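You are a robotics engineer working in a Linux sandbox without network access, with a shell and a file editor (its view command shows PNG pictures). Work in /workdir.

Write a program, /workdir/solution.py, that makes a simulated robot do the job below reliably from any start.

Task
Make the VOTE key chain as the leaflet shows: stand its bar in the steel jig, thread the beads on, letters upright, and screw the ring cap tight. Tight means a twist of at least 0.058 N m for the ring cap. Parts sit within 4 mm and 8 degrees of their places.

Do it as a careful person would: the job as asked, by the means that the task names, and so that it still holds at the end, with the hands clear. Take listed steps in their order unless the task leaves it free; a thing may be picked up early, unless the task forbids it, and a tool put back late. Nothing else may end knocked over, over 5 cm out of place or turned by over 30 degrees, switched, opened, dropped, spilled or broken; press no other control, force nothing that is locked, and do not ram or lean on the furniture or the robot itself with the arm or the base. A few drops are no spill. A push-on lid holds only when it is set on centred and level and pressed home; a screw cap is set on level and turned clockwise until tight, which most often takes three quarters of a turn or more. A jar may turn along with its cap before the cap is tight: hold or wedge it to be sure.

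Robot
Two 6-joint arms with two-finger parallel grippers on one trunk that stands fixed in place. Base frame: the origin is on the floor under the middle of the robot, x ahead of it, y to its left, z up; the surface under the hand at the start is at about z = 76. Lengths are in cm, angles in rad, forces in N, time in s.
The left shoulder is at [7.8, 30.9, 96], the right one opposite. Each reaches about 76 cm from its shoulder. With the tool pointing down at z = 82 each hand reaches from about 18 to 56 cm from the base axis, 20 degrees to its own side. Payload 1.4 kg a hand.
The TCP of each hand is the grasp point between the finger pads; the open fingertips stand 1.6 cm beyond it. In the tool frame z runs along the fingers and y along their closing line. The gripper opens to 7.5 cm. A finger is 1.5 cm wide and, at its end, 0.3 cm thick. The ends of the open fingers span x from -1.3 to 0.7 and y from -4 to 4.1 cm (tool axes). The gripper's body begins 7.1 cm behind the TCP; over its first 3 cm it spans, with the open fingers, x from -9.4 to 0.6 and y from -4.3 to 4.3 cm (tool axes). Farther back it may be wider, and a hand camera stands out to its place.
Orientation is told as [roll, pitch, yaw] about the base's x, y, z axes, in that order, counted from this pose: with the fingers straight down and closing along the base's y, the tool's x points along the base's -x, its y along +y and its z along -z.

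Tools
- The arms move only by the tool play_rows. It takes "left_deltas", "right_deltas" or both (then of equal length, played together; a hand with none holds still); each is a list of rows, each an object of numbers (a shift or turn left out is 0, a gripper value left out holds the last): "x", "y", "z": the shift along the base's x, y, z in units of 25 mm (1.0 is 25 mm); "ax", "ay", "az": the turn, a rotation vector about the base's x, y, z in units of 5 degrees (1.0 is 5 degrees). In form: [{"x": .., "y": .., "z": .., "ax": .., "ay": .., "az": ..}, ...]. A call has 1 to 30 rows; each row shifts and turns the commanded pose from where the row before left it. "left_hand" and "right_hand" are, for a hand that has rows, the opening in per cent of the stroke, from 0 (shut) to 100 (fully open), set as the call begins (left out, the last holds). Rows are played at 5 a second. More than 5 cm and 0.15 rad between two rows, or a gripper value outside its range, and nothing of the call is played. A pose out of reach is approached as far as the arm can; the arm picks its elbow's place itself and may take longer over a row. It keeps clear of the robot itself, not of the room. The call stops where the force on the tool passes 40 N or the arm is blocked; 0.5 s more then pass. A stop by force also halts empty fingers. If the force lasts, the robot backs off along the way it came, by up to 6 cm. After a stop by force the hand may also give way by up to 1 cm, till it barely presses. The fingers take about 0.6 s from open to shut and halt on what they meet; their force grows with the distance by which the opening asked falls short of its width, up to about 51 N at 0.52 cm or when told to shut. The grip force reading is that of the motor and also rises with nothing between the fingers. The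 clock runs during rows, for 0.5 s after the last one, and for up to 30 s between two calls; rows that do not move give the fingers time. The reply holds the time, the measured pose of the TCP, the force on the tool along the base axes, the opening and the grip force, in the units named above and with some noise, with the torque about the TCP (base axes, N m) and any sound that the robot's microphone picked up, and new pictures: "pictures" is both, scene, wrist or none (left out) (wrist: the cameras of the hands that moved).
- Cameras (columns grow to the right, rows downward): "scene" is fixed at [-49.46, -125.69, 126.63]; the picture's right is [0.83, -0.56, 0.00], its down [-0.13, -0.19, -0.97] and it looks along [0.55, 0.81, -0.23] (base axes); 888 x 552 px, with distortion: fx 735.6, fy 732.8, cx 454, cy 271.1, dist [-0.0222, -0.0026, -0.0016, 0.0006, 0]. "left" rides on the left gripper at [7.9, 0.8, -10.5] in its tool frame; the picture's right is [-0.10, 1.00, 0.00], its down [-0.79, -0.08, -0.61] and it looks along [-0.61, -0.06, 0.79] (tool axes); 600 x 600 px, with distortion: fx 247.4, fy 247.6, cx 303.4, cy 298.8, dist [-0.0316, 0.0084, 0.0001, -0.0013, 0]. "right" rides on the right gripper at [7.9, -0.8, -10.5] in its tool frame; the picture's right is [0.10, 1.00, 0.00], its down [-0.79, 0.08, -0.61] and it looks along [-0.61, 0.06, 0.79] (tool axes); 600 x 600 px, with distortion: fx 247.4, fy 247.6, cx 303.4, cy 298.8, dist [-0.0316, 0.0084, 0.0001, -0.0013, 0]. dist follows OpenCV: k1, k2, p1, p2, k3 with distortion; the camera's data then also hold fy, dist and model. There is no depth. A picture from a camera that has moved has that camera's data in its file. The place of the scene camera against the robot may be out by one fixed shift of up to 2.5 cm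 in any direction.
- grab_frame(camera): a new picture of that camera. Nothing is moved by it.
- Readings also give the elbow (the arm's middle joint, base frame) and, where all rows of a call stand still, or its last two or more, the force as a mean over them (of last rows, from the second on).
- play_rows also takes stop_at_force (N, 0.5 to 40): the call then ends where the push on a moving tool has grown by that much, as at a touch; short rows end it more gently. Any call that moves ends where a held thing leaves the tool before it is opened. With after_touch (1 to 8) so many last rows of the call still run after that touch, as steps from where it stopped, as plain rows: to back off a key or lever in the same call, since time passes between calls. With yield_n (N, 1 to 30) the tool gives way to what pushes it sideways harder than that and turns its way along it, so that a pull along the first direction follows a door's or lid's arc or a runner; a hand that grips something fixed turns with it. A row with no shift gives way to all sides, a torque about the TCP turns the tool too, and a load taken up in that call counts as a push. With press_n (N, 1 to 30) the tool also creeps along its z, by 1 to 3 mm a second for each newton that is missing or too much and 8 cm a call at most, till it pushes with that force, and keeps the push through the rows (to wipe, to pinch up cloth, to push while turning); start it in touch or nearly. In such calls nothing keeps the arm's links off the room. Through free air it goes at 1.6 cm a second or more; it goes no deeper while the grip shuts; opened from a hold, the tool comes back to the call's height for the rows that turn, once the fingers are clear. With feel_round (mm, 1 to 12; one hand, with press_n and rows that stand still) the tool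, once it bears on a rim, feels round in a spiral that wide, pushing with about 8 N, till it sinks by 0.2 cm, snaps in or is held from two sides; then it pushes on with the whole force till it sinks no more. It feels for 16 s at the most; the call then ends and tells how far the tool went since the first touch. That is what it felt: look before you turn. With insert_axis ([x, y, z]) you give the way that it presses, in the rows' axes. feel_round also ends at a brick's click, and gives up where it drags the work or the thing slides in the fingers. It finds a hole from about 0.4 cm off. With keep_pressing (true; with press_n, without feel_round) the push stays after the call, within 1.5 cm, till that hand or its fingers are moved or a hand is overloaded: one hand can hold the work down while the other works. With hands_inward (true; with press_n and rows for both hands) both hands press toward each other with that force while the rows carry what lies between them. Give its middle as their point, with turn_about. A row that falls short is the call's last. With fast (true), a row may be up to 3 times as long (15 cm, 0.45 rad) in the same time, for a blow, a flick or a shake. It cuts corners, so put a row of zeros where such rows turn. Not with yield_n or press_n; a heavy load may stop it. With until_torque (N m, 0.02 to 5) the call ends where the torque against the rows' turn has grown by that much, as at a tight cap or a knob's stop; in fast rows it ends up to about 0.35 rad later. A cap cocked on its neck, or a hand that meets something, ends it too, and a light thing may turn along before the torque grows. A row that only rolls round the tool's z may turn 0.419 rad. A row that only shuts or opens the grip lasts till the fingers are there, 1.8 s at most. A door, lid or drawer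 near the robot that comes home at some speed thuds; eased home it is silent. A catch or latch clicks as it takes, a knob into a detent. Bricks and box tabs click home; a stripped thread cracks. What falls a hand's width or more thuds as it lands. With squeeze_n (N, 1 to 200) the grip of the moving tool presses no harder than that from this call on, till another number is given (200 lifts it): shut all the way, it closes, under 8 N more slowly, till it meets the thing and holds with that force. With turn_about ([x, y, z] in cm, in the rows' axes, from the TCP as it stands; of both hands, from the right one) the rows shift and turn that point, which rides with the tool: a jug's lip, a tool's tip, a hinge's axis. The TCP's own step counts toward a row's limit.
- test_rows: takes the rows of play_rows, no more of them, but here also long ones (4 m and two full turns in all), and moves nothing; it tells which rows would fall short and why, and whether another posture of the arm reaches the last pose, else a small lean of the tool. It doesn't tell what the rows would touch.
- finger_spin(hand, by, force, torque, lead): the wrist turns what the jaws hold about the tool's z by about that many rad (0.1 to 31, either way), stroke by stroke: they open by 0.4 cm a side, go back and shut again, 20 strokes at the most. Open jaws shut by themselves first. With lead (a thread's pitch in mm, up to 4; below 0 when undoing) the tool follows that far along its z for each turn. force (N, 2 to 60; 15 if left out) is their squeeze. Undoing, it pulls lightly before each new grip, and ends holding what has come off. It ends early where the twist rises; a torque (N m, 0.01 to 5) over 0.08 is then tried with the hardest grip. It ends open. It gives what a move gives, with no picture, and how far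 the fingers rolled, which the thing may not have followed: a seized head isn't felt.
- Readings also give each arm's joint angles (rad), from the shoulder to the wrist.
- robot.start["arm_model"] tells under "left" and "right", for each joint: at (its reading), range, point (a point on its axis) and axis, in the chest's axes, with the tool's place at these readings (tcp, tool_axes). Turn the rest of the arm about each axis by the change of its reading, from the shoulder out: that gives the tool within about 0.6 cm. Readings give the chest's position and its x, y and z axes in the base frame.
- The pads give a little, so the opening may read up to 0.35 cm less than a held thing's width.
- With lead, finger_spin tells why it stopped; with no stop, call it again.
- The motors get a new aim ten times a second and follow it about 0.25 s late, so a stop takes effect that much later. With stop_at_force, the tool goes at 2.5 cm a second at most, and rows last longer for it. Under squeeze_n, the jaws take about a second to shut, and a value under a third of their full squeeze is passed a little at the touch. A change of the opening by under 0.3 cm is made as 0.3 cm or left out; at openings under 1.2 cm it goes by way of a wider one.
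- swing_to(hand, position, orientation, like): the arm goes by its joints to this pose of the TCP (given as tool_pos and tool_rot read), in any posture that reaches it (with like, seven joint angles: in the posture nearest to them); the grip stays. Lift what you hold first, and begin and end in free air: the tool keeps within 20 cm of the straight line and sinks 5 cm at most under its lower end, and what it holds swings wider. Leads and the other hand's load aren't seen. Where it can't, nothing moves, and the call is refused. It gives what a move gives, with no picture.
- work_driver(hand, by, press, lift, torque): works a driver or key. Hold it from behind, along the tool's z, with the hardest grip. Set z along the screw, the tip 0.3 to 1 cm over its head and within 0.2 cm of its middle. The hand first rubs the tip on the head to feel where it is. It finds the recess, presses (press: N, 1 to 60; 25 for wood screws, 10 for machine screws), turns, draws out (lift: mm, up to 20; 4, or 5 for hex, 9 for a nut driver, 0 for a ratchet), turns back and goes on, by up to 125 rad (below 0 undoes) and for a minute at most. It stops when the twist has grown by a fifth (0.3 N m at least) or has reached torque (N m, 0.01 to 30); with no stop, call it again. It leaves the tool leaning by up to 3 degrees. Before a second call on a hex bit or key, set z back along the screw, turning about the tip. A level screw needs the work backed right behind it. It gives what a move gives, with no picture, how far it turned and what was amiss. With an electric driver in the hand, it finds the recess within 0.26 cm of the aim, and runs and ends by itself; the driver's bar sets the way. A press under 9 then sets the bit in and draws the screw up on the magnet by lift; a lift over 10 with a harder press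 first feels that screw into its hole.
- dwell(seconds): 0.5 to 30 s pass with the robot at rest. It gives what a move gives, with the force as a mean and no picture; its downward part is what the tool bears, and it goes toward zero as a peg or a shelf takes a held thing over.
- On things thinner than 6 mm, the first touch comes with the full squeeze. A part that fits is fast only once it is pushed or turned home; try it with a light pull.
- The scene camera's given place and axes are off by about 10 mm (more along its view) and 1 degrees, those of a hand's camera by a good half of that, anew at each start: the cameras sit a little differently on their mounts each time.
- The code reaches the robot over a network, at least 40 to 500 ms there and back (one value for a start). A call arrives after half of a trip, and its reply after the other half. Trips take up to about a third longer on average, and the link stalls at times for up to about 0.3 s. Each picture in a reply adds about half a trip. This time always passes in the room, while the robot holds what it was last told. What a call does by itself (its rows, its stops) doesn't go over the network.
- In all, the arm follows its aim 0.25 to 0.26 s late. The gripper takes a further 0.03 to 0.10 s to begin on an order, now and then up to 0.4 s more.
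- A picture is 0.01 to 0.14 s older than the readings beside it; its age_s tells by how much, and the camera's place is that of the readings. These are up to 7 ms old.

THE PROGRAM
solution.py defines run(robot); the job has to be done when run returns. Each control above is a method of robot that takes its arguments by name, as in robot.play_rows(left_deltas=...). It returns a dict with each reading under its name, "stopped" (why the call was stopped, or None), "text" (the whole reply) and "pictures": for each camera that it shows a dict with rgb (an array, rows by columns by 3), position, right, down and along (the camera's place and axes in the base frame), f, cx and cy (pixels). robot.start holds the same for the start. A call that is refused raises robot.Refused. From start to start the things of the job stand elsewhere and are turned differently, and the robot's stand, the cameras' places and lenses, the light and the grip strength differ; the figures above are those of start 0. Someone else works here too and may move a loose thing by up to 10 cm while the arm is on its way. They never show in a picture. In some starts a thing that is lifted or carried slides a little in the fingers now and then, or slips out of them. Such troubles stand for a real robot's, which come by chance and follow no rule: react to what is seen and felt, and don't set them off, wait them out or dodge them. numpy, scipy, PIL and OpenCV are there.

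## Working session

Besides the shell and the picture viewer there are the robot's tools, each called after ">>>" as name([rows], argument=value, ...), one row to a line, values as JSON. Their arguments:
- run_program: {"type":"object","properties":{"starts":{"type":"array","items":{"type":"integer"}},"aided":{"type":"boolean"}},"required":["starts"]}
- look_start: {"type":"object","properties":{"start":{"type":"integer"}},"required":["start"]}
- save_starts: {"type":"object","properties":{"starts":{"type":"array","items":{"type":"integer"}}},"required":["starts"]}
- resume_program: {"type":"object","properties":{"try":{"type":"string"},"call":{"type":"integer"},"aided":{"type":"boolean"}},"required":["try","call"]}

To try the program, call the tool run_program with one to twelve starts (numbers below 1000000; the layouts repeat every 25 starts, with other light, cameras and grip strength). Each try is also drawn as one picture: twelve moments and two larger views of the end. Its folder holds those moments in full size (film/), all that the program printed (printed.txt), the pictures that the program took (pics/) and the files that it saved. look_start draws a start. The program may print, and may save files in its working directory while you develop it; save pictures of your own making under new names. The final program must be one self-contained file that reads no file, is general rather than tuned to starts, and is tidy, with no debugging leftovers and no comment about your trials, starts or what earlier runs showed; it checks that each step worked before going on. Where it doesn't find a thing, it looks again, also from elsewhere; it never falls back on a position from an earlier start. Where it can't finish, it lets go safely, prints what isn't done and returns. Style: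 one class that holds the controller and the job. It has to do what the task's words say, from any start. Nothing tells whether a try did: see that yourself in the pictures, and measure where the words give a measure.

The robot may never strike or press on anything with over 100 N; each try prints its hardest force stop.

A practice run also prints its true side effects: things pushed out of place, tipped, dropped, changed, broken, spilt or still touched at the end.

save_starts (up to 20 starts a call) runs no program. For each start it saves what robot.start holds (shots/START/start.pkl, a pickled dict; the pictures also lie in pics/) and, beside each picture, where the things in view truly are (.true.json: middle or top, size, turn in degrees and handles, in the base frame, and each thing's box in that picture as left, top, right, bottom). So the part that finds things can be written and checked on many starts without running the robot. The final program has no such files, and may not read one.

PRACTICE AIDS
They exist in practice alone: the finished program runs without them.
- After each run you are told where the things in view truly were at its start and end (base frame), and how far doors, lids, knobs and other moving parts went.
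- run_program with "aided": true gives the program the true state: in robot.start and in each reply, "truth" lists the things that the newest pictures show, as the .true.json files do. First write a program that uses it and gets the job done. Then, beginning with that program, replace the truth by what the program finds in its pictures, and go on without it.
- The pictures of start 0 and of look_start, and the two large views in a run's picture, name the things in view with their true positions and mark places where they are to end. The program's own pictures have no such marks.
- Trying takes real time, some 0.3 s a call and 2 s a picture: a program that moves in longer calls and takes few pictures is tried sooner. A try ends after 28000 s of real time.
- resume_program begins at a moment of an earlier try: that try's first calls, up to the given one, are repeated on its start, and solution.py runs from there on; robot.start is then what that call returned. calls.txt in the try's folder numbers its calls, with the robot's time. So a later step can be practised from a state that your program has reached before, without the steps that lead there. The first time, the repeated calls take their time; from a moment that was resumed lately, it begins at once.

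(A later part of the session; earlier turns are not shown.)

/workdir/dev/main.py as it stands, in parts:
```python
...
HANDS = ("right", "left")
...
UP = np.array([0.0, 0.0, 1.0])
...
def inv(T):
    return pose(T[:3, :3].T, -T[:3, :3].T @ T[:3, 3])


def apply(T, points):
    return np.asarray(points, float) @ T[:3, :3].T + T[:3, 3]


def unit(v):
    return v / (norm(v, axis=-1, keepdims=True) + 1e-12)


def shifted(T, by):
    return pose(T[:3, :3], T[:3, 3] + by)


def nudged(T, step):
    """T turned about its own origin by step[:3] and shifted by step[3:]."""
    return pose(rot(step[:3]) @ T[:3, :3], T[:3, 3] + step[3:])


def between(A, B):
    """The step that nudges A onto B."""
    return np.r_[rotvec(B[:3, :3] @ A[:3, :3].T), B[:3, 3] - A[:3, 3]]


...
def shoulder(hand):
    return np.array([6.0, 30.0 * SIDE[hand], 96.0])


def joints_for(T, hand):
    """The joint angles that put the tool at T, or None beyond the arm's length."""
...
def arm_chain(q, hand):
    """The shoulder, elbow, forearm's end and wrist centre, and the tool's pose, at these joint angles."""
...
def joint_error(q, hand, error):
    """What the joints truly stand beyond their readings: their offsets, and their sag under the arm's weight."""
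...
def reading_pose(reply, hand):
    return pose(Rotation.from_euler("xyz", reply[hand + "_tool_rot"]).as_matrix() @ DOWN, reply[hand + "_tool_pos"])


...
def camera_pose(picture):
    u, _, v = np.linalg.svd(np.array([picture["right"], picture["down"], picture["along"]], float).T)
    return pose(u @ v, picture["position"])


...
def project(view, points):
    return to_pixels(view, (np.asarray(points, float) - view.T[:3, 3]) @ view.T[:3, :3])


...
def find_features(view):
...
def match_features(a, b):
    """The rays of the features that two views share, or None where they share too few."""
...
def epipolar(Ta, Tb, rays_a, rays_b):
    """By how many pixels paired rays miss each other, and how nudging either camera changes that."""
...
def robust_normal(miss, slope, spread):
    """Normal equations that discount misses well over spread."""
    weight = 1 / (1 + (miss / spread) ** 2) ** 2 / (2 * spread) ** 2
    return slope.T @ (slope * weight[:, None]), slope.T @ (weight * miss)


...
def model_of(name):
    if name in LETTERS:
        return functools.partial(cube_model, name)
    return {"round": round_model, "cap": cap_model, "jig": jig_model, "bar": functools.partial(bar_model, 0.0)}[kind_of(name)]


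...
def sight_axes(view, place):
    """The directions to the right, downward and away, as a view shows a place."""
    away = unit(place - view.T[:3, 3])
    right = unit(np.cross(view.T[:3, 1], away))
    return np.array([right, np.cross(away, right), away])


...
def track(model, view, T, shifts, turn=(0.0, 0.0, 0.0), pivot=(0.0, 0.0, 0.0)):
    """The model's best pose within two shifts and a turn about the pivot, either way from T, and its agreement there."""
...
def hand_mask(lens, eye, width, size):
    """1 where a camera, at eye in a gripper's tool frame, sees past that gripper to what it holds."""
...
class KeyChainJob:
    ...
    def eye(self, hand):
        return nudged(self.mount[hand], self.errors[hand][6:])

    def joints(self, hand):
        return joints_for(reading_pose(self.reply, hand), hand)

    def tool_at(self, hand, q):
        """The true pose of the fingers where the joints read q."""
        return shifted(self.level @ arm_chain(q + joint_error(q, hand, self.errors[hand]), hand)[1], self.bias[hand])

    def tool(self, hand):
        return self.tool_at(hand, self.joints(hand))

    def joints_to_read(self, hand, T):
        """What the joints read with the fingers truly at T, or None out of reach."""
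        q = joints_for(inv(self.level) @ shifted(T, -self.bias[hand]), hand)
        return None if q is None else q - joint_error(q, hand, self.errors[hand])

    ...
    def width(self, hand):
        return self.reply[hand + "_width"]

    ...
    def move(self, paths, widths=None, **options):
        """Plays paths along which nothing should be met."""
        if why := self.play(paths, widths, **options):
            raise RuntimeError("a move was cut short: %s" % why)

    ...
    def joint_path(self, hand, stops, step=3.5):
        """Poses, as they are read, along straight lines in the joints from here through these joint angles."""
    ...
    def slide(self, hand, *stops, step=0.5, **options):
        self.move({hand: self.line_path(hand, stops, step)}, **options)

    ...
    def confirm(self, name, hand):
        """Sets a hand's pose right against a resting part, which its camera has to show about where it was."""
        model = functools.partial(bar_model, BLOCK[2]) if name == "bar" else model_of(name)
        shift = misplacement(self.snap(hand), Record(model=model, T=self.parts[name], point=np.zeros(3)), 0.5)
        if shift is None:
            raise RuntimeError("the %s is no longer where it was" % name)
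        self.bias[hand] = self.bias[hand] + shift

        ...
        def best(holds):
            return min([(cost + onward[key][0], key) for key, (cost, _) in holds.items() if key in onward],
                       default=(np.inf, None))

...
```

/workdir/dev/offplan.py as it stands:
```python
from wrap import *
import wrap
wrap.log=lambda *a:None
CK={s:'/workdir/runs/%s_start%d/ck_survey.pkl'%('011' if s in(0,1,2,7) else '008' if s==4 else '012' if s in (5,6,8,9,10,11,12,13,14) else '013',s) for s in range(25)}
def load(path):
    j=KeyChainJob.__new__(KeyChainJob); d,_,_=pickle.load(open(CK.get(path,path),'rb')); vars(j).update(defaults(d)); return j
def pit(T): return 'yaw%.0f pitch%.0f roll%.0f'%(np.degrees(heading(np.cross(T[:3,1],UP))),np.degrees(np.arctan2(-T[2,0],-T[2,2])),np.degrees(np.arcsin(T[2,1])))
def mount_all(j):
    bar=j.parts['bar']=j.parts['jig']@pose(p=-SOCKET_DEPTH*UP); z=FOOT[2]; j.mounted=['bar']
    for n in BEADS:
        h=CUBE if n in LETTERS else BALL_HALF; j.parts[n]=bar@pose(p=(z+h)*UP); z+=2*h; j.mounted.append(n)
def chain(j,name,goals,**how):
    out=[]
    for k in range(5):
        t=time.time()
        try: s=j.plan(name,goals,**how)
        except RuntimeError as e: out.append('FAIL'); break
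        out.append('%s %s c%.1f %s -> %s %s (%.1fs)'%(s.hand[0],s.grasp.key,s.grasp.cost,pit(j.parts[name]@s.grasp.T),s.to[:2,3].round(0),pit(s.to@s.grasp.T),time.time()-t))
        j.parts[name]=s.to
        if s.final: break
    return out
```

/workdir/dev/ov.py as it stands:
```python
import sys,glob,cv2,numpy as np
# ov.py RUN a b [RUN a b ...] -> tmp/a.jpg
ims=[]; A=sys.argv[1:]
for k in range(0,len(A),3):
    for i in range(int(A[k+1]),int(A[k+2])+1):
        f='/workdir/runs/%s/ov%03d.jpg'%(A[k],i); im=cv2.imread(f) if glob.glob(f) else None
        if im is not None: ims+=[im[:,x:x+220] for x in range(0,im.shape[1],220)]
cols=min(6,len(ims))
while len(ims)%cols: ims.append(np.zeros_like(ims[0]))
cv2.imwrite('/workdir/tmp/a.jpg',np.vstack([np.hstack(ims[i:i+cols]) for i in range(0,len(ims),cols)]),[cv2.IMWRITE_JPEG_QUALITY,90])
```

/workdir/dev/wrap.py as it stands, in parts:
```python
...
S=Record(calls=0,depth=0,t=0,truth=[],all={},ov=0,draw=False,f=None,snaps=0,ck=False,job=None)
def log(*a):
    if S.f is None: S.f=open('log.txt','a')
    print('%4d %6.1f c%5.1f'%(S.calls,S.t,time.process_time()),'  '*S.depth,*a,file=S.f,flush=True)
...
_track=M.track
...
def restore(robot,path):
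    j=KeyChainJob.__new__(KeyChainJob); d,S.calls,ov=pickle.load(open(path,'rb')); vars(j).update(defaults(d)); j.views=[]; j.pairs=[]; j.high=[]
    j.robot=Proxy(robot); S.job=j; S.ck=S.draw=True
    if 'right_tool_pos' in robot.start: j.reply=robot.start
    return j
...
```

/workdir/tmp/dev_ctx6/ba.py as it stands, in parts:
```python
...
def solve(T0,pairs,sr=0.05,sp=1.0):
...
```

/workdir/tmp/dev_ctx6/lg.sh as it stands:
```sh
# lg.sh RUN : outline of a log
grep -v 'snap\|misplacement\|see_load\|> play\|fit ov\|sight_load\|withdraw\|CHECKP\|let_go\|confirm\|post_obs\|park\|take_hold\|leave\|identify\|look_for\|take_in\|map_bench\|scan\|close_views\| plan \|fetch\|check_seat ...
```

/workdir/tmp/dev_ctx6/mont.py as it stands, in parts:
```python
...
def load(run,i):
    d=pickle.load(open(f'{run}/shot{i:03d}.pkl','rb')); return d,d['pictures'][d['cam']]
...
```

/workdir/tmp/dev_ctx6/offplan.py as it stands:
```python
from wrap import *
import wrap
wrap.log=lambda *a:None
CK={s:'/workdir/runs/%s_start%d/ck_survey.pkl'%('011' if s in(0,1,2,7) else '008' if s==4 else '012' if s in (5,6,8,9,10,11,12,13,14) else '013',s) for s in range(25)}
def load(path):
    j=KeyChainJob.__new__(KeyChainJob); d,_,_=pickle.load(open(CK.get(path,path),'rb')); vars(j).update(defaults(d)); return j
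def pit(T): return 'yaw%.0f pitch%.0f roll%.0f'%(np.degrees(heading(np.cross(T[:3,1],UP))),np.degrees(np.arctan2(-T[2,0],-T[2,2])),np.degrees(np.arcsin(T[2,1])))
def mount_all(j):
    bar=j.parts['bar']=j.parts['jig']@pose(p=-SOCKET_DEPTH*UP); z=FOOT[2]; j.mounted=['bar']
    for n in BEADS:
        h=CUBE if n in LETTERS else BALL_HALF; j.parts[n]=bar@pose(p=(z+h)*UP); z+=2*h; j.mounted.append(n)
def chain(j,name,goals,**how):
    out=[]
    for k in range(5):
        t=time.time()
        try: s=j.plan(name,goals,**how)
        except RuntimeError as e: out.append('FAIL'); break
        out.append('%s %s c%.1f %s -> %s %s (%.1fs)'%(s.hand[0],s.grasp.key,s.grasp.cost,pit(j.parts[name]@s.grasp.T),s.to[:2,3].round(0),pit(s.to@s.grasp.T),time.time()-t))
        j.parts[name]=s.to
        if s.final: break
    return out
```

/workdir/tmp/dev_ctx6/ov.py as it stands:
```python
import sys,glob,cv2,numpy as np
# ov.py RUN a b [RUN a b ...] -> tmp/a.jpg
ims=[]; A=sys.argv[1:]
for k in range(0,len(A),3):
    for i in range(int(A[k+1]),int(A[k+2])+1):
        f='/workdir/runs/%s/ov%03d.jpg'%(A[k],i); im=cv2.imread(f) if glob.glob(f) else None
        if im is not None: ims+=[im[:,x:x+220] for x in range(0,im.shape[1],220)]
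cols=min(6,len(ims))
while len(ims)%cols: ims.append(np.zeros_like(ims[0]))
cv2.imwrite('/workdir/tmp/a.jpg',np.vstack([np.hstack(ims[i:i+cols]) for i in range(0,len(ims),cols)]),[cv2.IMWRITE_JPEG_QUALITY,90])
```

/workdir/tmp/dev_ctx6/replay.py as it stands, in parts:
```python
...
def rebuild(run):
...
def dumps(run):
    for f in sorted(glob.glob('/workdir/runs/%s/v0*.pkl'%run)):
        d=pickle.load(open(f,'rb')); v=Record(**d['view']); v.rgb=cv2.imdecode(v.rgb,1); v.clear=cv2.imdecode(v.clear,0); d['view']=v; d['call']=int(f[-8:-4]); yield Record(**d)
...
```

View /workdir/tmp/a.jpg

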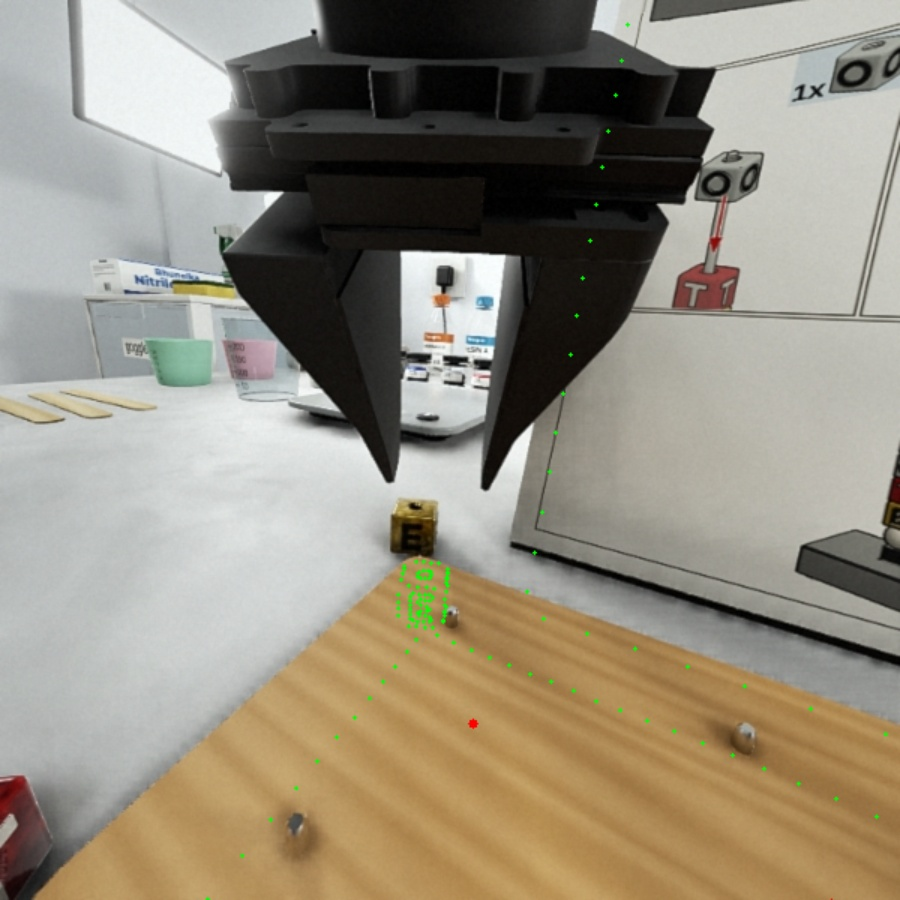

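```bash
cd /workdir; cat runs/020_start20/pics/144_right.json; cat > /tmp/t3.py <<'EOF'
from replay import *
run='020_start20'
j=rebuild(run)
d=[d for d in dumps(run) if d.call==122][0]; v=d.view
v.features=find_features(v)
T0=v.T.copy()
prs=[(k,s) for k in j.views if (s:=match_features(v,k))]
print(len(prs),sum(len(s[0]) for k,s in prs))
for spread in (40,30,20,12,8,5,3,2,1,1,0.7,0.5,0.5):
    H,g=np.eye(6)*1e-2,np.zeros(6)
    for k,s in prs:
        m,J=epipolar(v.T,k.T,*s); h,p=robust_normal(m,J[:,:6],spread); H+=h; g+=p
    v.T=nudged(v.T,-np.linalg.solve(H,g))
m=np.concatenate([epipolar(v.T,k.T,*s)[0] for k,s in prs]); print(np.mean(abs(m)<1))
print('cam',between(T0,v.T)*K6,'tool',between(T0@inv(j.eye('right')),v.T@inv(j.eye('right')))*K6)
qt=joints_for(inv(j.level)@v.T@inv(j.eye('right')),'right'); print('q read',v.q,'true',qt,np.degrees(qt-v.q-joint_error(v.q,'right',j.errors['right'])))
print(np.array([k.q for k in j.views if k.hand=='right']))
print(np.degrees(j.errors['right'][:6]),j.errors['right'][6:])
print(np.degrees(j.errors['left'][:6]),j.errors['left'][6:])
EOF
./py /tmp/t3.py
```

```text
{"position": [39.87, 9.94, 86.41], "right": [-0.449, 0.8932, -0.0255], "down": [0.1382, 0.0976, 0.9856], "along": [0.8828, 0.439, -0.1672], "f": 247.4, "cx": 303.4, "cy": 298.8, "fy": 247.6, "dist": [-0.0316, 0.0084, 0.0001, -0.0013, 0], "model": "radial", "age_s": 0.039}17 304
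0.3355263157894737
cam [-0.92  7.23  0.51 -0.32 -1.12 -0.  ] tool [-0.92  7.23  0.51 -0.81 -1.09 -1.4 ]Traceback (most recent call last):
  File "/tmp/t3.py", line 16, in <module>
    qt=joints_for(inv(j.level)@v.T@inv(j.eye('right')),'right'); print('q read',v.q,'true',qt,np.degrees(qt-v.q-joint_error(v.q,'right',j.errors['right'])))
                                                                                                         ~~^~~~
TypeError: unsupported operand type(s) for -: 'NoneType' and 'float'
```

```bash
cd /workdir; cat > /tmp/t3.py <<'EOF'
from replay import *
from scipy.optimize import least_squares
run='020_start20'
j=rebuild(run)
d=[d for d in dumps(run) if d.call==122][0]; v=d.view
print(apply(j.board,PEGS))
px=599-np.array([[452,616],[744,738],[295,824],[414,527],[512,545],[412,557]])/1.5
P=apply(j.board,np.array(PEGS)+0.2*UP)
print(project(v,P))
def near(p): return P[np.argmin(norm(P[:,:2]-p,axis=1))]
c=apply(j.board,[(x,y,0) for x in(-12.5,12.5) for y in(-5,5)]); print(c)
b=j.board[:3,3]
X=np.array([near(b[:2]+[2.6,9.8]),near(b[:2]+[2.6,3.4]),near(b[:2]+[-2.6,3.4]),d.parts['E'][:3,3],apply(j.leaflet,(0,21,0.4)),c[np.argmax(c[:,0]+c[:,1])]])
T0=v.T.copy()
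def f(s):
    v.T=nudged(T0,s); return (project(v,X)-px).ravel()
r=least_squares(f,np.zeros(6),loss='soft_l1'); print(f(r.x),r.x*K6)
print('tool',between(T0@inv(j.eye('right')),v.T@inv(j.eye('right')))*K6)
print(v.q)
print(np.array([k.q for k in j.views if k.hand=='right']))
print(np.degrees(j.errors['right'][:6]),j.errors['right'][6:])
print(np.degrees(j.errors['left'][:6]),j.errors['left'][6:])
EOF
./py /tmp/t3.py; python3 - <<'EOF'
import pickle
d=pickle.load(open('/workdir/shots/20/start.pkl','rb')); print(d['arm_model']['right']); print(d['right_joint angles'])
EOF
```

```text
[[47.4   9.59 76.8 ]
 [42.2   9.73 76.8 ]
 [47.22  3.19 76.8 ]
 [42.02  3.33 76.8 ]
 [47.04 -3.21 76.8 ]
 [41.84 -3.06 76.8 ]
 [41.65 -9.86 76.8 ]]
[[  284.99   117.64]
 [  401.06  -140.71]
 [   45.6     -3.64]
 [-1563.31 -1749.38]
 [-1629.23 -1373.48]
 [-2047.74 -2048.  ]
 [-2047.74 -2048.  ]]
[[ 49.17 -12.77  76.8 ]
 [ 39.18 -12.49  76.8 ]
 [ 49.87  12.22  76.8 ]
 [ 39.88  12.5   76.8 ]]
[ 30.6   41.44   0.24   0.22  -0.05  -0.06  -9.09 -20.26  -2.69 -47.25   0.74   1.62] [ -0.45 -34.74  25.47   0.64  -4.96  -7.82]
tool [ -0.45 -34.74  25.47  -2.66  -0.77  -2.16]
[ 0.83  1.23  0.58  0.63 -0.26  0.35]
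[[-0.01 -0.06  1.92  0.93 -0.    0.  ]
 [ 0.19  0.39  1.45  1.18  0.13 -0.85]
 [-0.08  0.42  1.45  1.21 -0.01  0.26]
 [ 0.36  0.45  1.41  1.14 -0.03  0.28]
 [ 0.69  0.51  1.3   0.96 -0.12  0.31]
 [ 0.82  0.62  1.15  0.87  0.19 -0.34]
 [ 0.54 -0.18  2.18  0.71 -0.56  0.85]
 [ 0.69  0.9   1.06  0.66 -0.45  0.74]
 [ 0.61  0.59  1.74 -0.08  0.21 -0.19]
 [ 0.65  0.46  1.82  0.17  0.15 -0.21]
 [ 0.71  0.6   1.56  0.59 -0.54  1.02]
 [ 0.64  0.55  1.73  0.2  -0.66  0.75]
 [ 0.46  0.43  1.98 -0.16  0.2  -0.19]]
[-2.21  0.28  0.58  4.32  1.01  0.3 ] [-0.    0.01  0.   -0.5  -0.19  0.98]
[-1.32  0.38  0.13  1.02 -0.38 -2.35] [ 0.   -0.   -0.   -0.98  0.19  0.59]
{'at': [0.27489, 0.22235, 0.0, 1.5605, 1.35193, 1.56608, 0.27018], 'range': [[-2.58309, 3.01942], [-1.53589, 2.05949], [0.0, 0.0], [0.03491, 3.05433], [-1.53589, 1.53589], [0.03491, 3.10669], [-2.05949, 2.05949]], 'point': [[6.0, -30.0, -4.09], [7.92, -29.45, 0.0], [7.92, -29.45, 0.0], [13.53, -27.87, 25.75], [37.79, -21.03, 26.46], [41.65, -19.95, 19.09], [37.86, -21.0, 15.53]], 'axis': [[0.0, 0.0, 1.0], [-0.2714, 0.9625, 0.0], [0.0, 0.0, 0.0], [-0.2714, 0.9625, 0.0], [-0.2714, 0.9625, 0.0], [-0.9624, -0.2714, -0.0069], [0.0054, 0.0063, -1.0]], 'slides': [False, False, False, False, False, False, False], 'tcp': [33.53, -20.93, 2.41], 'tool_axes': [[-1.0, -0.0047, -0.0055], [-0.0047, 1.0, 0.0063], [0.0054, 0.0063, -1.0]]}
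[0.274, 0.222, 0.0, 1.56, 1.353, 1.566, 0.271]
```

```bash
cd /workdir; sed -i 's/near(b\[:2\]+\[-2.6,3.4\])/near(b[:2]+[-2.6,9.8])/' /tmp/t3.py; cat >> /tmp/t3.py <<'EOF'
Tt=inv(j.level)@v.T@inv(j.eye('right')); q0=v.q+joint_error(v.q,'right',j.errors['right'])
r=least_squares(lambda q:between(arm_chain(q,'right')[1],Tt)*[20,20,20,1,1,1],q0); print('dq',np.degrees(r.x-q0),r.fun)
EOF
./py /tmp/t3.py | tail -22 | grep -v "^ \[\|^\[\["
```

```text
[ 0.48 -0.55 -0.1   0.25  0.06 -0.11 -1.03 -0.05  2.99 -0.62 -1.07  3.11] [-1.12  1.12  1.06 -1.04 -1.17 -1.44]
tool [-1.12  1.12  1.06 -1.2  -1.03 -1.75]
[ 0.83  1.23  0.58  0.63 -0.26  0.35]
[-2.21  0.28  0.58  4.32  1.01  0.3 ] [-0.    0.01  0.   -0.5  -0.19  0.98]
[-1.32  0.38  0.13  1.02 -0.38 -2.35] [ 0.   -0.   -0.   -0.98  0.19  0.59]
dq [ 0.02 -4.7  12.65 -6.64  0.61 -0.93] [ 0. -0.  0. -0.  0.  0.]
```

```bash
cd /workdir; cat > solution.py <<'EOF'
import sys; sys.path.insert(0,'/workdir/dev')
from wrap import *
@guarded
def run(robot):
    j=restore(robot,'/workdir/runs/020_start20/ck_thread2_119.pkl')
    j.reply=r=j.robot.dwell(seconds=1.0)
    j.command={h:reading_pose(r,h) for h in HANDS}
    def show():
        r=j.reply; log('q',r['right_joint angles'],'elbow',r['right_elbow'],'mine',j.joints('right'),arm_chain(j.joints('right'),'right')[0][1])
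        try: j.confirm('E','right')
        except RuntimeError: pass
        j.bias['right']=np.zeros(3)
    show()
    T=j.tool('right'); back=unit((shoulder('right')-T[:3,3])*[1,1,0])
    for d in (1,2,4,7,4,2,1,0):
        j.slide('right',shifted(T,d*back)); show()
EOF
```

```text
(no output)
```

>>> resume_program(try="020_start20", call=122, aided=true)

```text
start 20: the program ran to its end; ended at 225 s after 18 calls; force stops 0; side effects: none; picture: runs/021_start20/film.png
truly, at the start (base frame, cm): beading jig middle [48.0, -23.3, 77.1], turned 52.0 degrees; key chain bar middle [48.6, -8.8, 83.2], turned -90.0 degrees; round bead middle [45.0, -6.9, 77.5], turned -97.0 degrees; gold e bead middle [52.5, 14.4, 76.8], turned 24.0 degrees; red t bead middle [40.6, 14.7, 76.8], turned -56.0 degrees; silver o bead middle [38.6, -6.0, 76.8], turned -106.0 degrees; blue v bead middle [39.7, 10.4, 76.8], turned -2.0 degrees; round bead middle [43.4, -2.0, 77.5], turned -90.0 degrees; ring cap middle [39.4, -0.4, 76.8], turned -74.0 degrees; key chain leaflet middle [61.0, -10.0, 90.5], turned -90.0 degrees; stir stick middle [48.4, 53.2, 76.1], turned -94.0 degrees; bead board middle [46.0, 1.0, 77.0], turned -90.0 degrees; stir stick middle [51.6, 54.0, 76.1], turned -89.0 degrees; stir stick middle [54.8, 53.2, 76.1], turned -92.0 degrees; stir stick middle [58.0, 54.0, 76.1], turned -87.0 degrees
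truly, at the end (base frame, cm): beading jig middle [48.0, -23.3, 77.1], turned 52.0 degrees; key chain bar middle [48.0, -23.3, 83.2], turned -128.0 degrees; round bead middle [48.0, -23.4, 79.9], turned -55.0 degrees; gold e bead middle [52.5, 14.4, 76.8], turned 24.0 degrees; red t bead middle [40.6, 14.7, 76.8], turned -56.0 degrees; silver o bead middle [38.6, -6.0, 76.8], turned -106.0 degrees; blue v bead middle [39.7, 10.4, 76.8], turned -2.0 degrees; round bead middle [43.4, -2.0, 77.5], turned -90.0 degrees; ring cap middle [39.3, -0.4, 76.8], turned -74.0 degrees; bead board middle [46.0, 1.0, 77.0], turned -90.0 degrees; kitchen scale tare button middle [65.9, 21.5, 77.9], slid to -0.0 (shut 0.0, open 0.2); key chain leaflet middle [61.0, -10.0, 90.5], turned -90.0 degrees; kitchen scale middle [74.5, 27.0, 76.9], turned -90.0 degrees; stir stick middle [48.4, 53.2, 76.1], turned -94.0 degrees; stir stick middle [51.6, 54.0, 76.1], turned -89.0 degrees; stir stick middle [54.8, 53.2, 76.1], turned -92.0 degrees
truly, parts that move: kitchen scale tare button slides from 0 (shut) to 2 (open) mm: -0 at the start, -0 to -0 on the way, -0 at the end; charm mould right edge turns from 0 (shut) to 80 (open) degrees: -0 at the start, -0 to -0 on the way, -0 at the end
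calls 137 t 224 cpu 1
```

```bash
cd /workdir; grep -v "snap\|confirm\|truth" runs/021_start20/log.txt | sed 's/ c *[0-9.]*  */ /; s/  */ /g' | cut -c1-200; python3 dev/ov.py 021_start20 1 12
```

```text
 120 212.7 > dwel r 0 {'seconds': 1.0} p [51.58 15.71 84.31] F [-6.4 -7. 0.1] M [ 0.03 -0.04 -0.04] w 3.0 0.2 
 120 212.7 q [0.831, 1.227, 0.0, 0.576, 0.63, 1.834, 0.354] elbow [24.09, -10.2, 104.89] mine [ 0.83 1.23 0.57 0.63 -0.26 0.35] [ 24.12 -10.16 104.87]
 121 212.7 fit ov1 cube_model('E',) r s=0.53 turn 0.0 shift [1.35 3.33 3.59] rda [ 2.18 4.58 -0. ]
 122 214.1 > play r 3 p [50.57 14.96 83.72] F [ 6. 6.5 -0.1] M [-0.02 0.02 -0.01] w 3.0 0.1 
 122 214.1 q [0.834, 1.145, 0.0, 0.752, 0.552, 1.834, 0.354] elbow [23.5, -10.71, 106.89] mine [ 0.83 1.15 0.74 0.56 -0.26 0.35] [ 23.51 -10.67 106.82]
 123 214.1 fit ov2 cube_model('E',) r s=0.51 turn 0.0 shift [-0.38 1.61 0.65] rda [ 1.57 0.83 -0. ]
 124 215.2 > play r 2 p [49.74 14.11 83.45] F [ 6.6 7.7 -0.2] M [-0.06 0.04 -0.05] w 3.0 0.0 
 124 215.2 q [0.836, 1.077, 0.0, 0.895, 0.483, 1.834, 0.354] elbow [22.9, -11.3, 108.52] mine [ 0.84 1.08 0.89 0.49 -0.26 0.35] [ 22.93 -11.28 108.52]
 125 215.2 fit ov3 cube_model('E',) r s=0.52 turn 0.0 shift [0.17 2.47 2.37] rda [ 1.97 2.8 -0. ]
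 126 216.7 > play r 4 p [48.29 12.8 83.4 ] F [ 5.1 6. -1.1] M [-0.05 0.06 0.02] w 3.0 0.1 
 126 216.7 q [0.84, 0.972, 0.0, 1.094, 0.389, 1.836, 0.356] elbow [21.9, -12.3, 110.89] mine [ 0.84 0.97 1.1 0.39 -0.26 0.36] [ 21.91 -12.29 110.89]
 127 216.7 fit ov4 cube_model('E',) r s=0.46 turn 0.0 shift [-0.31 2.31 1.8 ] rda [ 2.08 2.08 -0. ]
 128 218.7 > play r 6 p [46.05 10.67 83.56] F [ 4.6 4.3 -0.7] M [-0.04 0.03 0.02] w 3.0 0.1 
 128 218.7 q [0.845, 0.836, 0.0, 1.342, 0.278, 1.838, 0.358] elbow [20.3, -13.9, 113.69] mine [ 0.84 0.84 1.34 0.28 -0.26 0.36] [ 20.35 -13.89 113.71]
 129 218.7 fit ov5 cube_model('E',) r s=0.45 turn 0.0 shift [-0.57 2.03 1.4 ] rda [ 1.98 1.57 -0. ]
 130 220.7 > play r 6 p [48.36 13. 84.02] F [-6.1 -7. 0.6] M [ 0.04 -0.07 0.01] w 3.0 0.2 
 130 220.7 q [0.841, 0.958, 0.0, 1.105, 0.375, 1.836, 0.356] elbow [21.68, -12.38, 111.2] mine [ 0.84 0.96 1.1 0.38 -0.27 0.36] [ 21.74 -12.42 111.18]
 131 220.7 fit ov6 cube_model('E',) r s=0.50 turn 0.0 shift [-0.43 0.83 0.08] rda [0.93 0.12 0. ]
 132 222.2 > play r 4 p [49.87 14.46 84.06] F [-5.4 -6.4 0.4] M [ 0.06 -0.02 -0.02] w 3.0 0.1 
 132 222.2 q [0.838, 1.068, 0.0, 0.894, 0.476, 1.834, 0.356] elbow [22.8, -11.31, 108.71] mine [ 0.84 1.07 0.89 0.47 -0.26 0.35] [ 22.82 -11.31 108.7 ]
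 133 222.2 fit ov7 cube_model('E',) r s=0.54 turn 0.0 shift [0.32 0.32 0.71] rda [ 0.1 0.83 -0. ]
 134 223.3 > play r 2 p [50.47 15.24 84.03] F [-5.9 -7.9 0.3] M [ 0.04 -0.01 0.01] w 3.0 0.0 
 134 223.3 q [0.84, 1.133, 0.0, 0.771, 0.532, 1.834, 0.356] elbow [23.31, -10.68, 107.21] mine [ 0.84 1.14 0.76 0.54 -0.27 0.36] [ 23.33 -10.69 107.12]
 135 223.3 fit ov8 cube_model('E',) r s=0.51 turn 0.0 shift [-0.01 1.46 1. ] rda [ 1.25 1.25 -0. ]
 136 224.4 > play r 2 p [51.11 15.77 83.85] F [-5.5 -6.7 0.2] M [ 0.05 -0.01 -0.01] w 3.0 0.1 
 136 224.4 q [0.838, 1.22, 0.0, 0.606, 0.618, 1.834, 0.354] elbow [23.9, -10.11, 105.1] mine [ 0.84 1.22 0.6 0.62 -0.26 0.36] [ 23.94 -10.09 105.05]
 137 224.4 fit ov9 cube_model('E',) r s=0.51 turn 0.0 shift [1.9 2.6 4.15] rda [ 1.25 5.1 -0. ]
```

View /workdir/tmp/a.jpg

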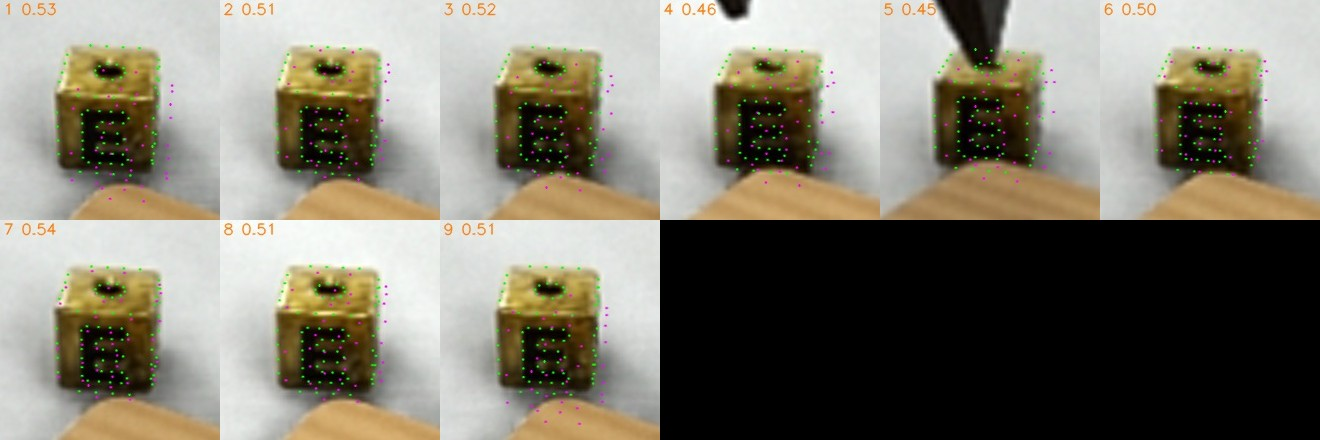

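```bash
cd /workdir; ls runs/021_start20/pics | head -4; f=$(ls runs/021_start20/pics/*right.json | head -2); for x in $f; do cat $x; echo; done; cat runs/020_start20/pics/144_right.json; python3 - <<'EOF'
import cv2,numpy as np,glob
a=cv2.imread('runs/020_start20/pics/144_right.png')[::-1,::-1]
f=sorted(glob.glob('runs/021_start20/pics/*right.png')); print(f)
b=cv2.imread(f[0])[::-1,::-1]
cv2.imwrite('tmp/a.jpg',np.hstack([a,b]))
EOF
```

```text
145_right.json
145_right.png
147_right.json
147_right.png
{"position": [39.86, 9.94, 86.42], "right": [-0.4489, 0.8932, -0.0255], "down": [0.1383, 0.0977, 0.9856], "along": [0.8828, 0.4389, -0.1673], "f": 247.4, "cx": 303.4, "cy": 298.8, "fy": 247.6, "dist": [-0.0316, 0.0084, 0.0001, -0.0013, 0], "model": "radial", "age_s": 0.039}
{"position": [39.9, 9.98, 86.54], "right": [-0.4491, 0.8932, -0.0243], "down": [0.1365, 0.0955, 0.986], "along": [0.883, 0.4395, -0.1648], "f": 247.4, "cx": 303.4, "cy": 298.8, "fy": 247.6, "dist": [-0.0316, 0.0084, 0.0001, -0.0013, 0], "model": "radial", "age_s": 0.035}
{"position": [39.87, 9.94, 86.41], "right": [-0.449, 0.8932, -0.0255], "down": [0.1382, 0.0976, 0.9856], "along": [0.8828, 0.439, -0.1672], "f": 247.4, "cx": 303.4, "cy": 298.8, "fy": 247.6, "dist": [-0.0316, 0.0084, 0.0001, -0.0013, 0], "model": "radial", "age_s": 0.039}['runs/021_start20/pics/145_right.png', 'runs/021_start20/pics/147_right.png', 'runs/021_start20/pics/149_right.png', 'runs/021_start20/pics/151_right.png', 'runs/021_start20/pics/153_right.png', 'runs/021_start20/pics/155_right.png', 'runs/021_start20/pics/157_right.png', 'runs/021_start20/pics/160_right.png', 'runs/021_start20/pics/162_right.png', 'runs/021_start20/pics/164_right.png']
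```

View /workdir/tmp/a.jpg

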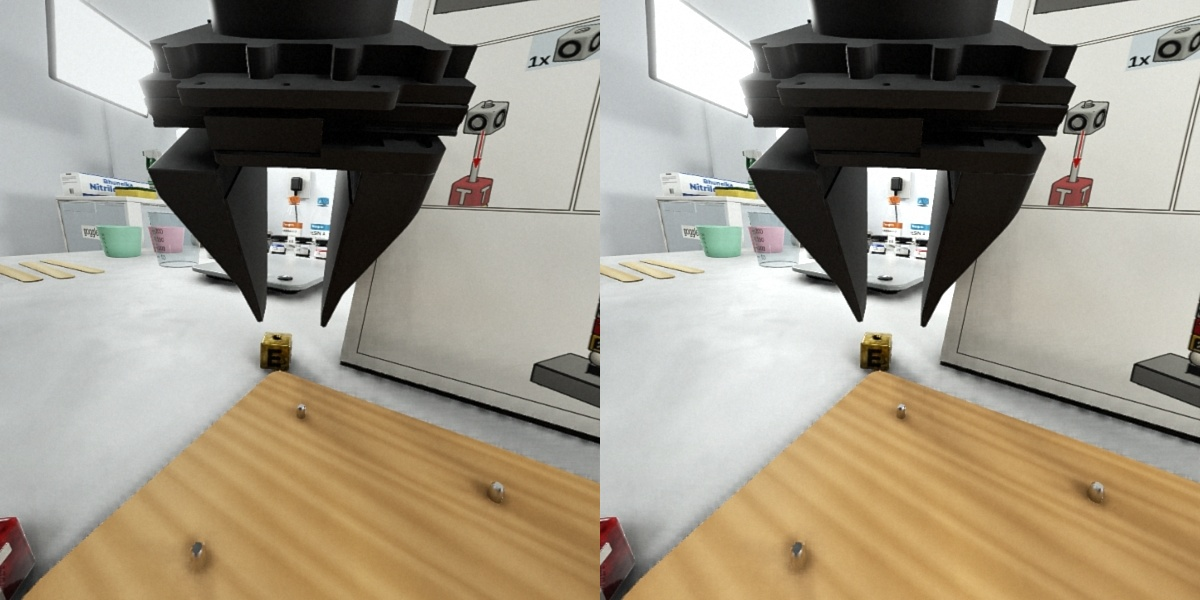

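```bash
cd /workdir; python3 - <<'EOF'
import cv2,numpy as np,glob
a=cv2.imread('runs/021_start20/pics/145_right.png')[::-1,::-1]
b=cv2.imread('runs/021_start20/pics/147_right.png')[::-1,::-1]
cv2.imwrite('tmp/a.jpg',np.hstack([a,b]))
EOF
```

```text
(no output)
```

View /workdir/tmp/a.jpg

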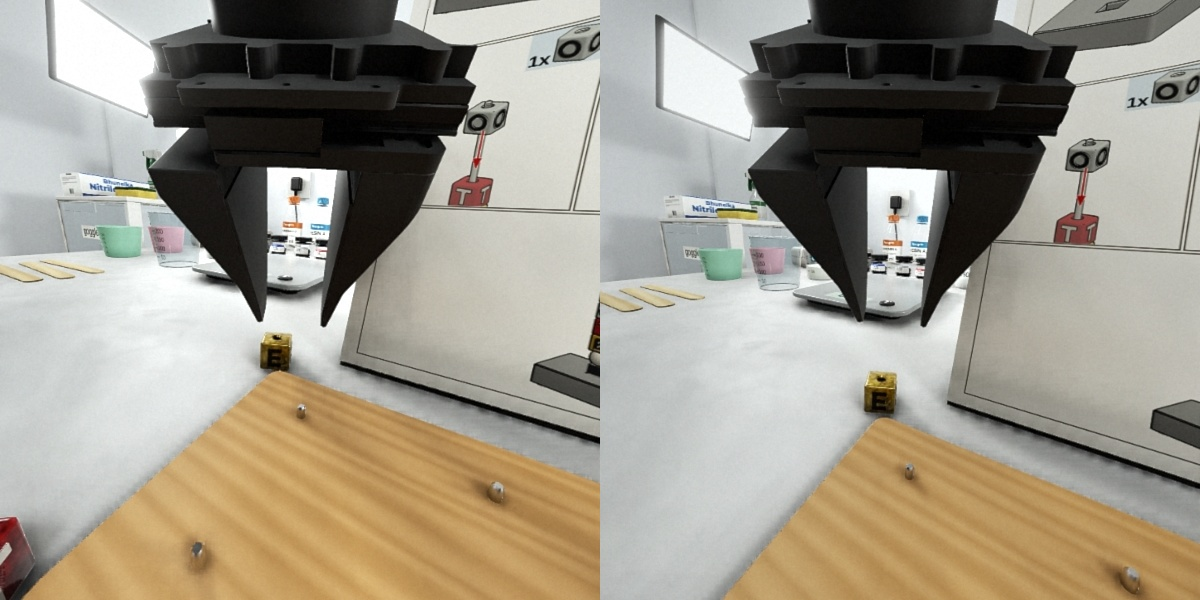

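```bash
cd /workdir; cat > solution.py <<'EOF'
import sys; sys.path.insert(0,'/workdir/dev')
from wrap import *
@guarded
def run(robot):
    j=restore(robot,'/workdir/runs/020_start20/ck_thread2_119.pkl'); S.draw=False
    j.reply=r=j.robot.dwell(seconds=1.0)
    j.command={h:reading_pose(r,h) for h in HANDS}
    def show(tag):
        r=j.robot.grab_frame(camera='right'); picture=r['pictures']['right']; hand='right'
        q=joints_for(camera_pose(picture) @ inv(j.mount[hand]), hand)
        v=Record(hand=hand, rgb=picture["rgb"], lens=j.lens[hand], q=q, mount=j.mount[hand],T=j.tool_at(hand, q) @ j.eye(hand))
        v.clear=hand_mask(v.lens, j.eye(hand), j.width(hand), j.size)
        E=j.parts['E']; ax=sight_axes(v,E[:3,3]); best=(-1,None)
        for dv in (-2,-1,0,1,2):
            T,s=M._track(model_of('E'),v,shifted(E,dv*ax[1]),0.7*ax[:2]) if hasattr(M,'_track') else track(model_of('E'),v,shifted(E,dv*ax[1]),0.7*ax[:2])
            if s>best[0]: best=(s,T)
        log(tag,'age',picture['age_s'],'t',r['time_s'],'s %.2f'%best[0],'rd',(ax@(best[1]-E)[:3,3]*10)[:2],'q',q,'cam',picture['position'])
    T=j.tool('right'); back=unit((shoulder('right')-T[:3,3])*[1,1,0]); show('rest')
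    for d in (0,5,0,5):
        goal=shifted(T,d*back)
        far=shifted(T,14*back+8*UP)
        j.move({'right':j.joint_path('right',[j.joints_to_read('right',far)])})
        j.move({'right':j.joint_path('right',[j.joints_to_read('right',goal)])})
        for k in range(3): show('d%d now'%d)
        for w in (0.3,0.5,1.0,2.0):
            time.sleep(w); show('d%d +%.1f'%(d,w))
EOF
```

```text
(no output)
```

>>> resume_program(try="020_start20", call=122, aided=true)

```text
start 20: the program ran to its end; ended at 213 s after 2 calls; force stops 0; side effects: none; picture: runs/022_start20/film.png
truly, at the start (base frame, cm): beading jig middle [48.0, -23.3, 77.1], turned 52.0 degrees; key chain bar middle [48.6, -8.8, 83.2], turned -90.0 degrees; round bead middle [45.0, -6.9, 77.5], turned -97.0 degrees; gold e bead middle [52.5, 14.4, 76.8], turned 24.0 degrees; red t bead middle [40.6, 14.7, 76.8], turned -56.0 degrees; silver o bead middle [38.6, -6.0, 76.8], turned -106.0 degrees; blue v bead middle [39.7, 10.4, 76.8], turned -2.0 degrees; round bead middle [43.4, -2.0, 77.5], turned -90.0 degrees; ring cap middle [39.4, -0.4, 76.8], turned -74.0 degrees; key chain leaflet middle [61.0, -10.0, 90.5], turned -90.0 degrees; stir stick middle [48.4, 53.2, 76.1], turned -94.0 degrees; bead board middle [46.0, 1.0, 77.0], turned -90.0 degrees; stir stick middle [51.6, 54.0, 76.1], turned -89.0 degrees; stir stick middle [54.8, 53.2, 76.1], turned -92.0 degrees; stir stick middle [58.0, 54.0, 76.1], turned -87.0 degrees
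truly, at the end (base frame, cm): beading jig middle [48.0, -23.3, 77.1], turned 52.0 degrees; key chain bar middle [48.0, -23.3, 83.2], turned -128.0 degrees; round bead middle [48.0, -23.4, 79.9], turned -55.0 degrees; gold e bead middle [52.5, 14.4, 76.8], turned 24.0 degrees; red t bead middle [40.6, 14.7, 76.8], turned -56.0 degrees; silver o bead middle [38.6, -6.0, 76.8], turned -106.0 degrees; blue v bead middle [39.7, 10.4, 76.8], turned -2.0 degrees; round bead middle [43.4, -2.0, 77.5], turned -90.0 degrees; ring cap middle [39.3, -0.4, 76.8], turned -74.0 degrees; bead board middle [46.0, 1.0, 77.0], turned -90.0 degrees; kitchen scale tare button middle [65.9, 21.5, 77.9], slid to -0.0 (shut 0.0, open 0.2); letter mould left edge middle [74.3, 6.6, 76.5], turned to 0.0 degrees (shut 0.0, open 80.0); key chain leaflet middle [61.0, -10.0, 90.5], turned -90.0 degrees; kitchen scale middle [74.5, 27.0, 76.9], turned -90.0 degrees; letter mould middle [74.5, 0.0, 76.5], turned -90.0 degrees; stir stick middle [48.4, 53.2, 76.1], turned -94.0 degrees
truly, parts that move: kitchen scale tare button slides from 0 (shut) to 2 (open) mm: -0 at the start, -0 to -0 on the way, -0 at the end; letter mould left edge turns from 0 (shut) to 80 (open) degrees: 0 at the start, 0 to 0 on the way, 0 at the end
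'right'); back=unit((shoulder('right')-T[:3,3])*[1,1,0]); show('rest')
                                                                       ~~~~^^^^^^^^
  File "solution.py", line 17, in show
    log(tag,'age',picture['age_s'],'t',r['time_s'],'s %.2f'%best[0],'rd',(ax@(best[1]-E)[:3,3]*10)[:2],'q',q,'cam',picture['position'])
                                       ~^^^^^^^^^^
KeyError: 'time_s'

calls 121 t 213 cpu 1
```

```bash
cd /workdir; cat runs/022_start20/log.txt | sed 's/ c *[0-9.]*  */ /; s/  */ /g' | cut -c1-200
```

```text
 121 212.7 Traceback (most recent call last):
 File "/workdir/dev/wrap.py", line 150, in run
 try: f(robot)
 ~^^^^^^^
 File "solution.py", line 18, in run
 T=j.tool('right'); back=unit((shoulder('right')-T[:3,3])*[1,1,0]); show('rest')
 ~~~~^^^^^^^^
 File "solution.py", line 17, in show
 log(tag,'age',picture['age_s'],'t',r['time_s'],'s %.2f'%best[0],'rd',(ax@(best[1]-E)[:3,3]*10)[:2],'q',q,'cam',picture['position'])
 ~^^^^^^^^^^
KeyError: 'time_s'
```

```bash
cd /workdir; sed -i "s/'t',r\['time_s'\],/'keys',list(r) if tag=='rest' else '',r['text'][:300] if tag=='rest' else '',/" solution.py
```

```text
(no output)
```

>>> resume_program(try="020_start20", call=122, aided=true)

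```text
start 20: the program ran to its end; ended at 247 s after 38 calls; force stops 0; side effects: none; picture: runs/023_start20/film.png
truly, at the start (base frame, cm): beading jig middle [48.0, -23.3, 77.1], turned 52.0 degrees; key chain bar middle [48.6, -8.8, 83.2], turned -90.0 degrees; round bead middle [45.0, -6.9, 77.5], turned -97.0 degrees; gold e bead middle [52.5, 14.4, 76.8], turned 24.0 degrees; red t bead middle [40.6, 14.7, 76.8], turned -56.0 degrees; silver o bead middle [38.6, -6.0, 76.8], turned -106.0 degrees; blue v bead middle [39.7, 10.4, 76.8], turned -2.0 degrees; round bead middle [43.4, -2.0, 77.5], turned -90.0 degrees; ring cap middle [39.4, -0.4, 76.8], turned -74.0 degrees; key chain leaflet middle [61.0, -10.0, 90.5], turned -90.0 degrees; stir stick middle [48.4, 53.2, 76.1], turned -94.0 degrees; bead board middle [46.0, 1.0, 77.0], turned -90.0 degrees; stir stick middle [51.6, 54.0, 76.1], turned -89.0 degrees; stir stick middle [54.8, 53.2, 76.1], turned -92.0 degrees; stir stick middle [58.0, 54.0, 76.1], turned -87.0 degrees
truly, at the end (base frame, cm): beading jig middle [48.0, -23.3, 77.1], turned 52.0 degrees; key chain bar middle [48.0, -23.3, 83.2], turned -128.0 degrees; round bead middle [48.0, -23.4, 79.9], turned -55.0 degrees; gold e bead middle [52.5, 14.4, 76.8], turned 24.0 degrees; red t bead middle [40.6, 14.7, 76.8], turned -56.0 degrees; silver o bead middle [38.6, -6.0, 76.8], turned -106.0 degrees; blue v bead middle [39.7, 10.4, 76.8], turned -2.0 degrees; round bead middle [43.4, -2.0, 77.5], turned -90.0 degrees; ring cap middle [39.3, -0.4, 76.8], turned -74.0 degrees; bead board middle [46.0, 1.0, 77.0], turned -90.0 degrees; kitchen scale tare button middle [65.9, 21.5, 77.9], slid to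 -0.0 (shut 0.0, open 0.2); key chain leaflet middle [61.0, -10.0, 90.5], turned -90.0 degrees; letter mould left edge middle [74.3, 6.6, 76.5], turned to 0.0 degrees (shut 0.0, open 80.0); letter mould middle [74.5, 0.0, 76.5], turned -90.0 degrees; stir stick middle [48.4, 53.2, 76.1], turned -94.0 degrees; kitchen scale middle [74.5, 27.0, 76.9], turned -90.0 degrees
truly, parts that move: kitchen scale tare button slides from 0 (shut) to 2 (open) mm: -0 at the start, -0 to -0 on the way, -0 at the end; letter mould left edge turns from 0 (shut) to 80 (open) degrees: 0 at the start, 0 to 0 on the way, 0 at the end
calls 157 t 242 cpu 2
```

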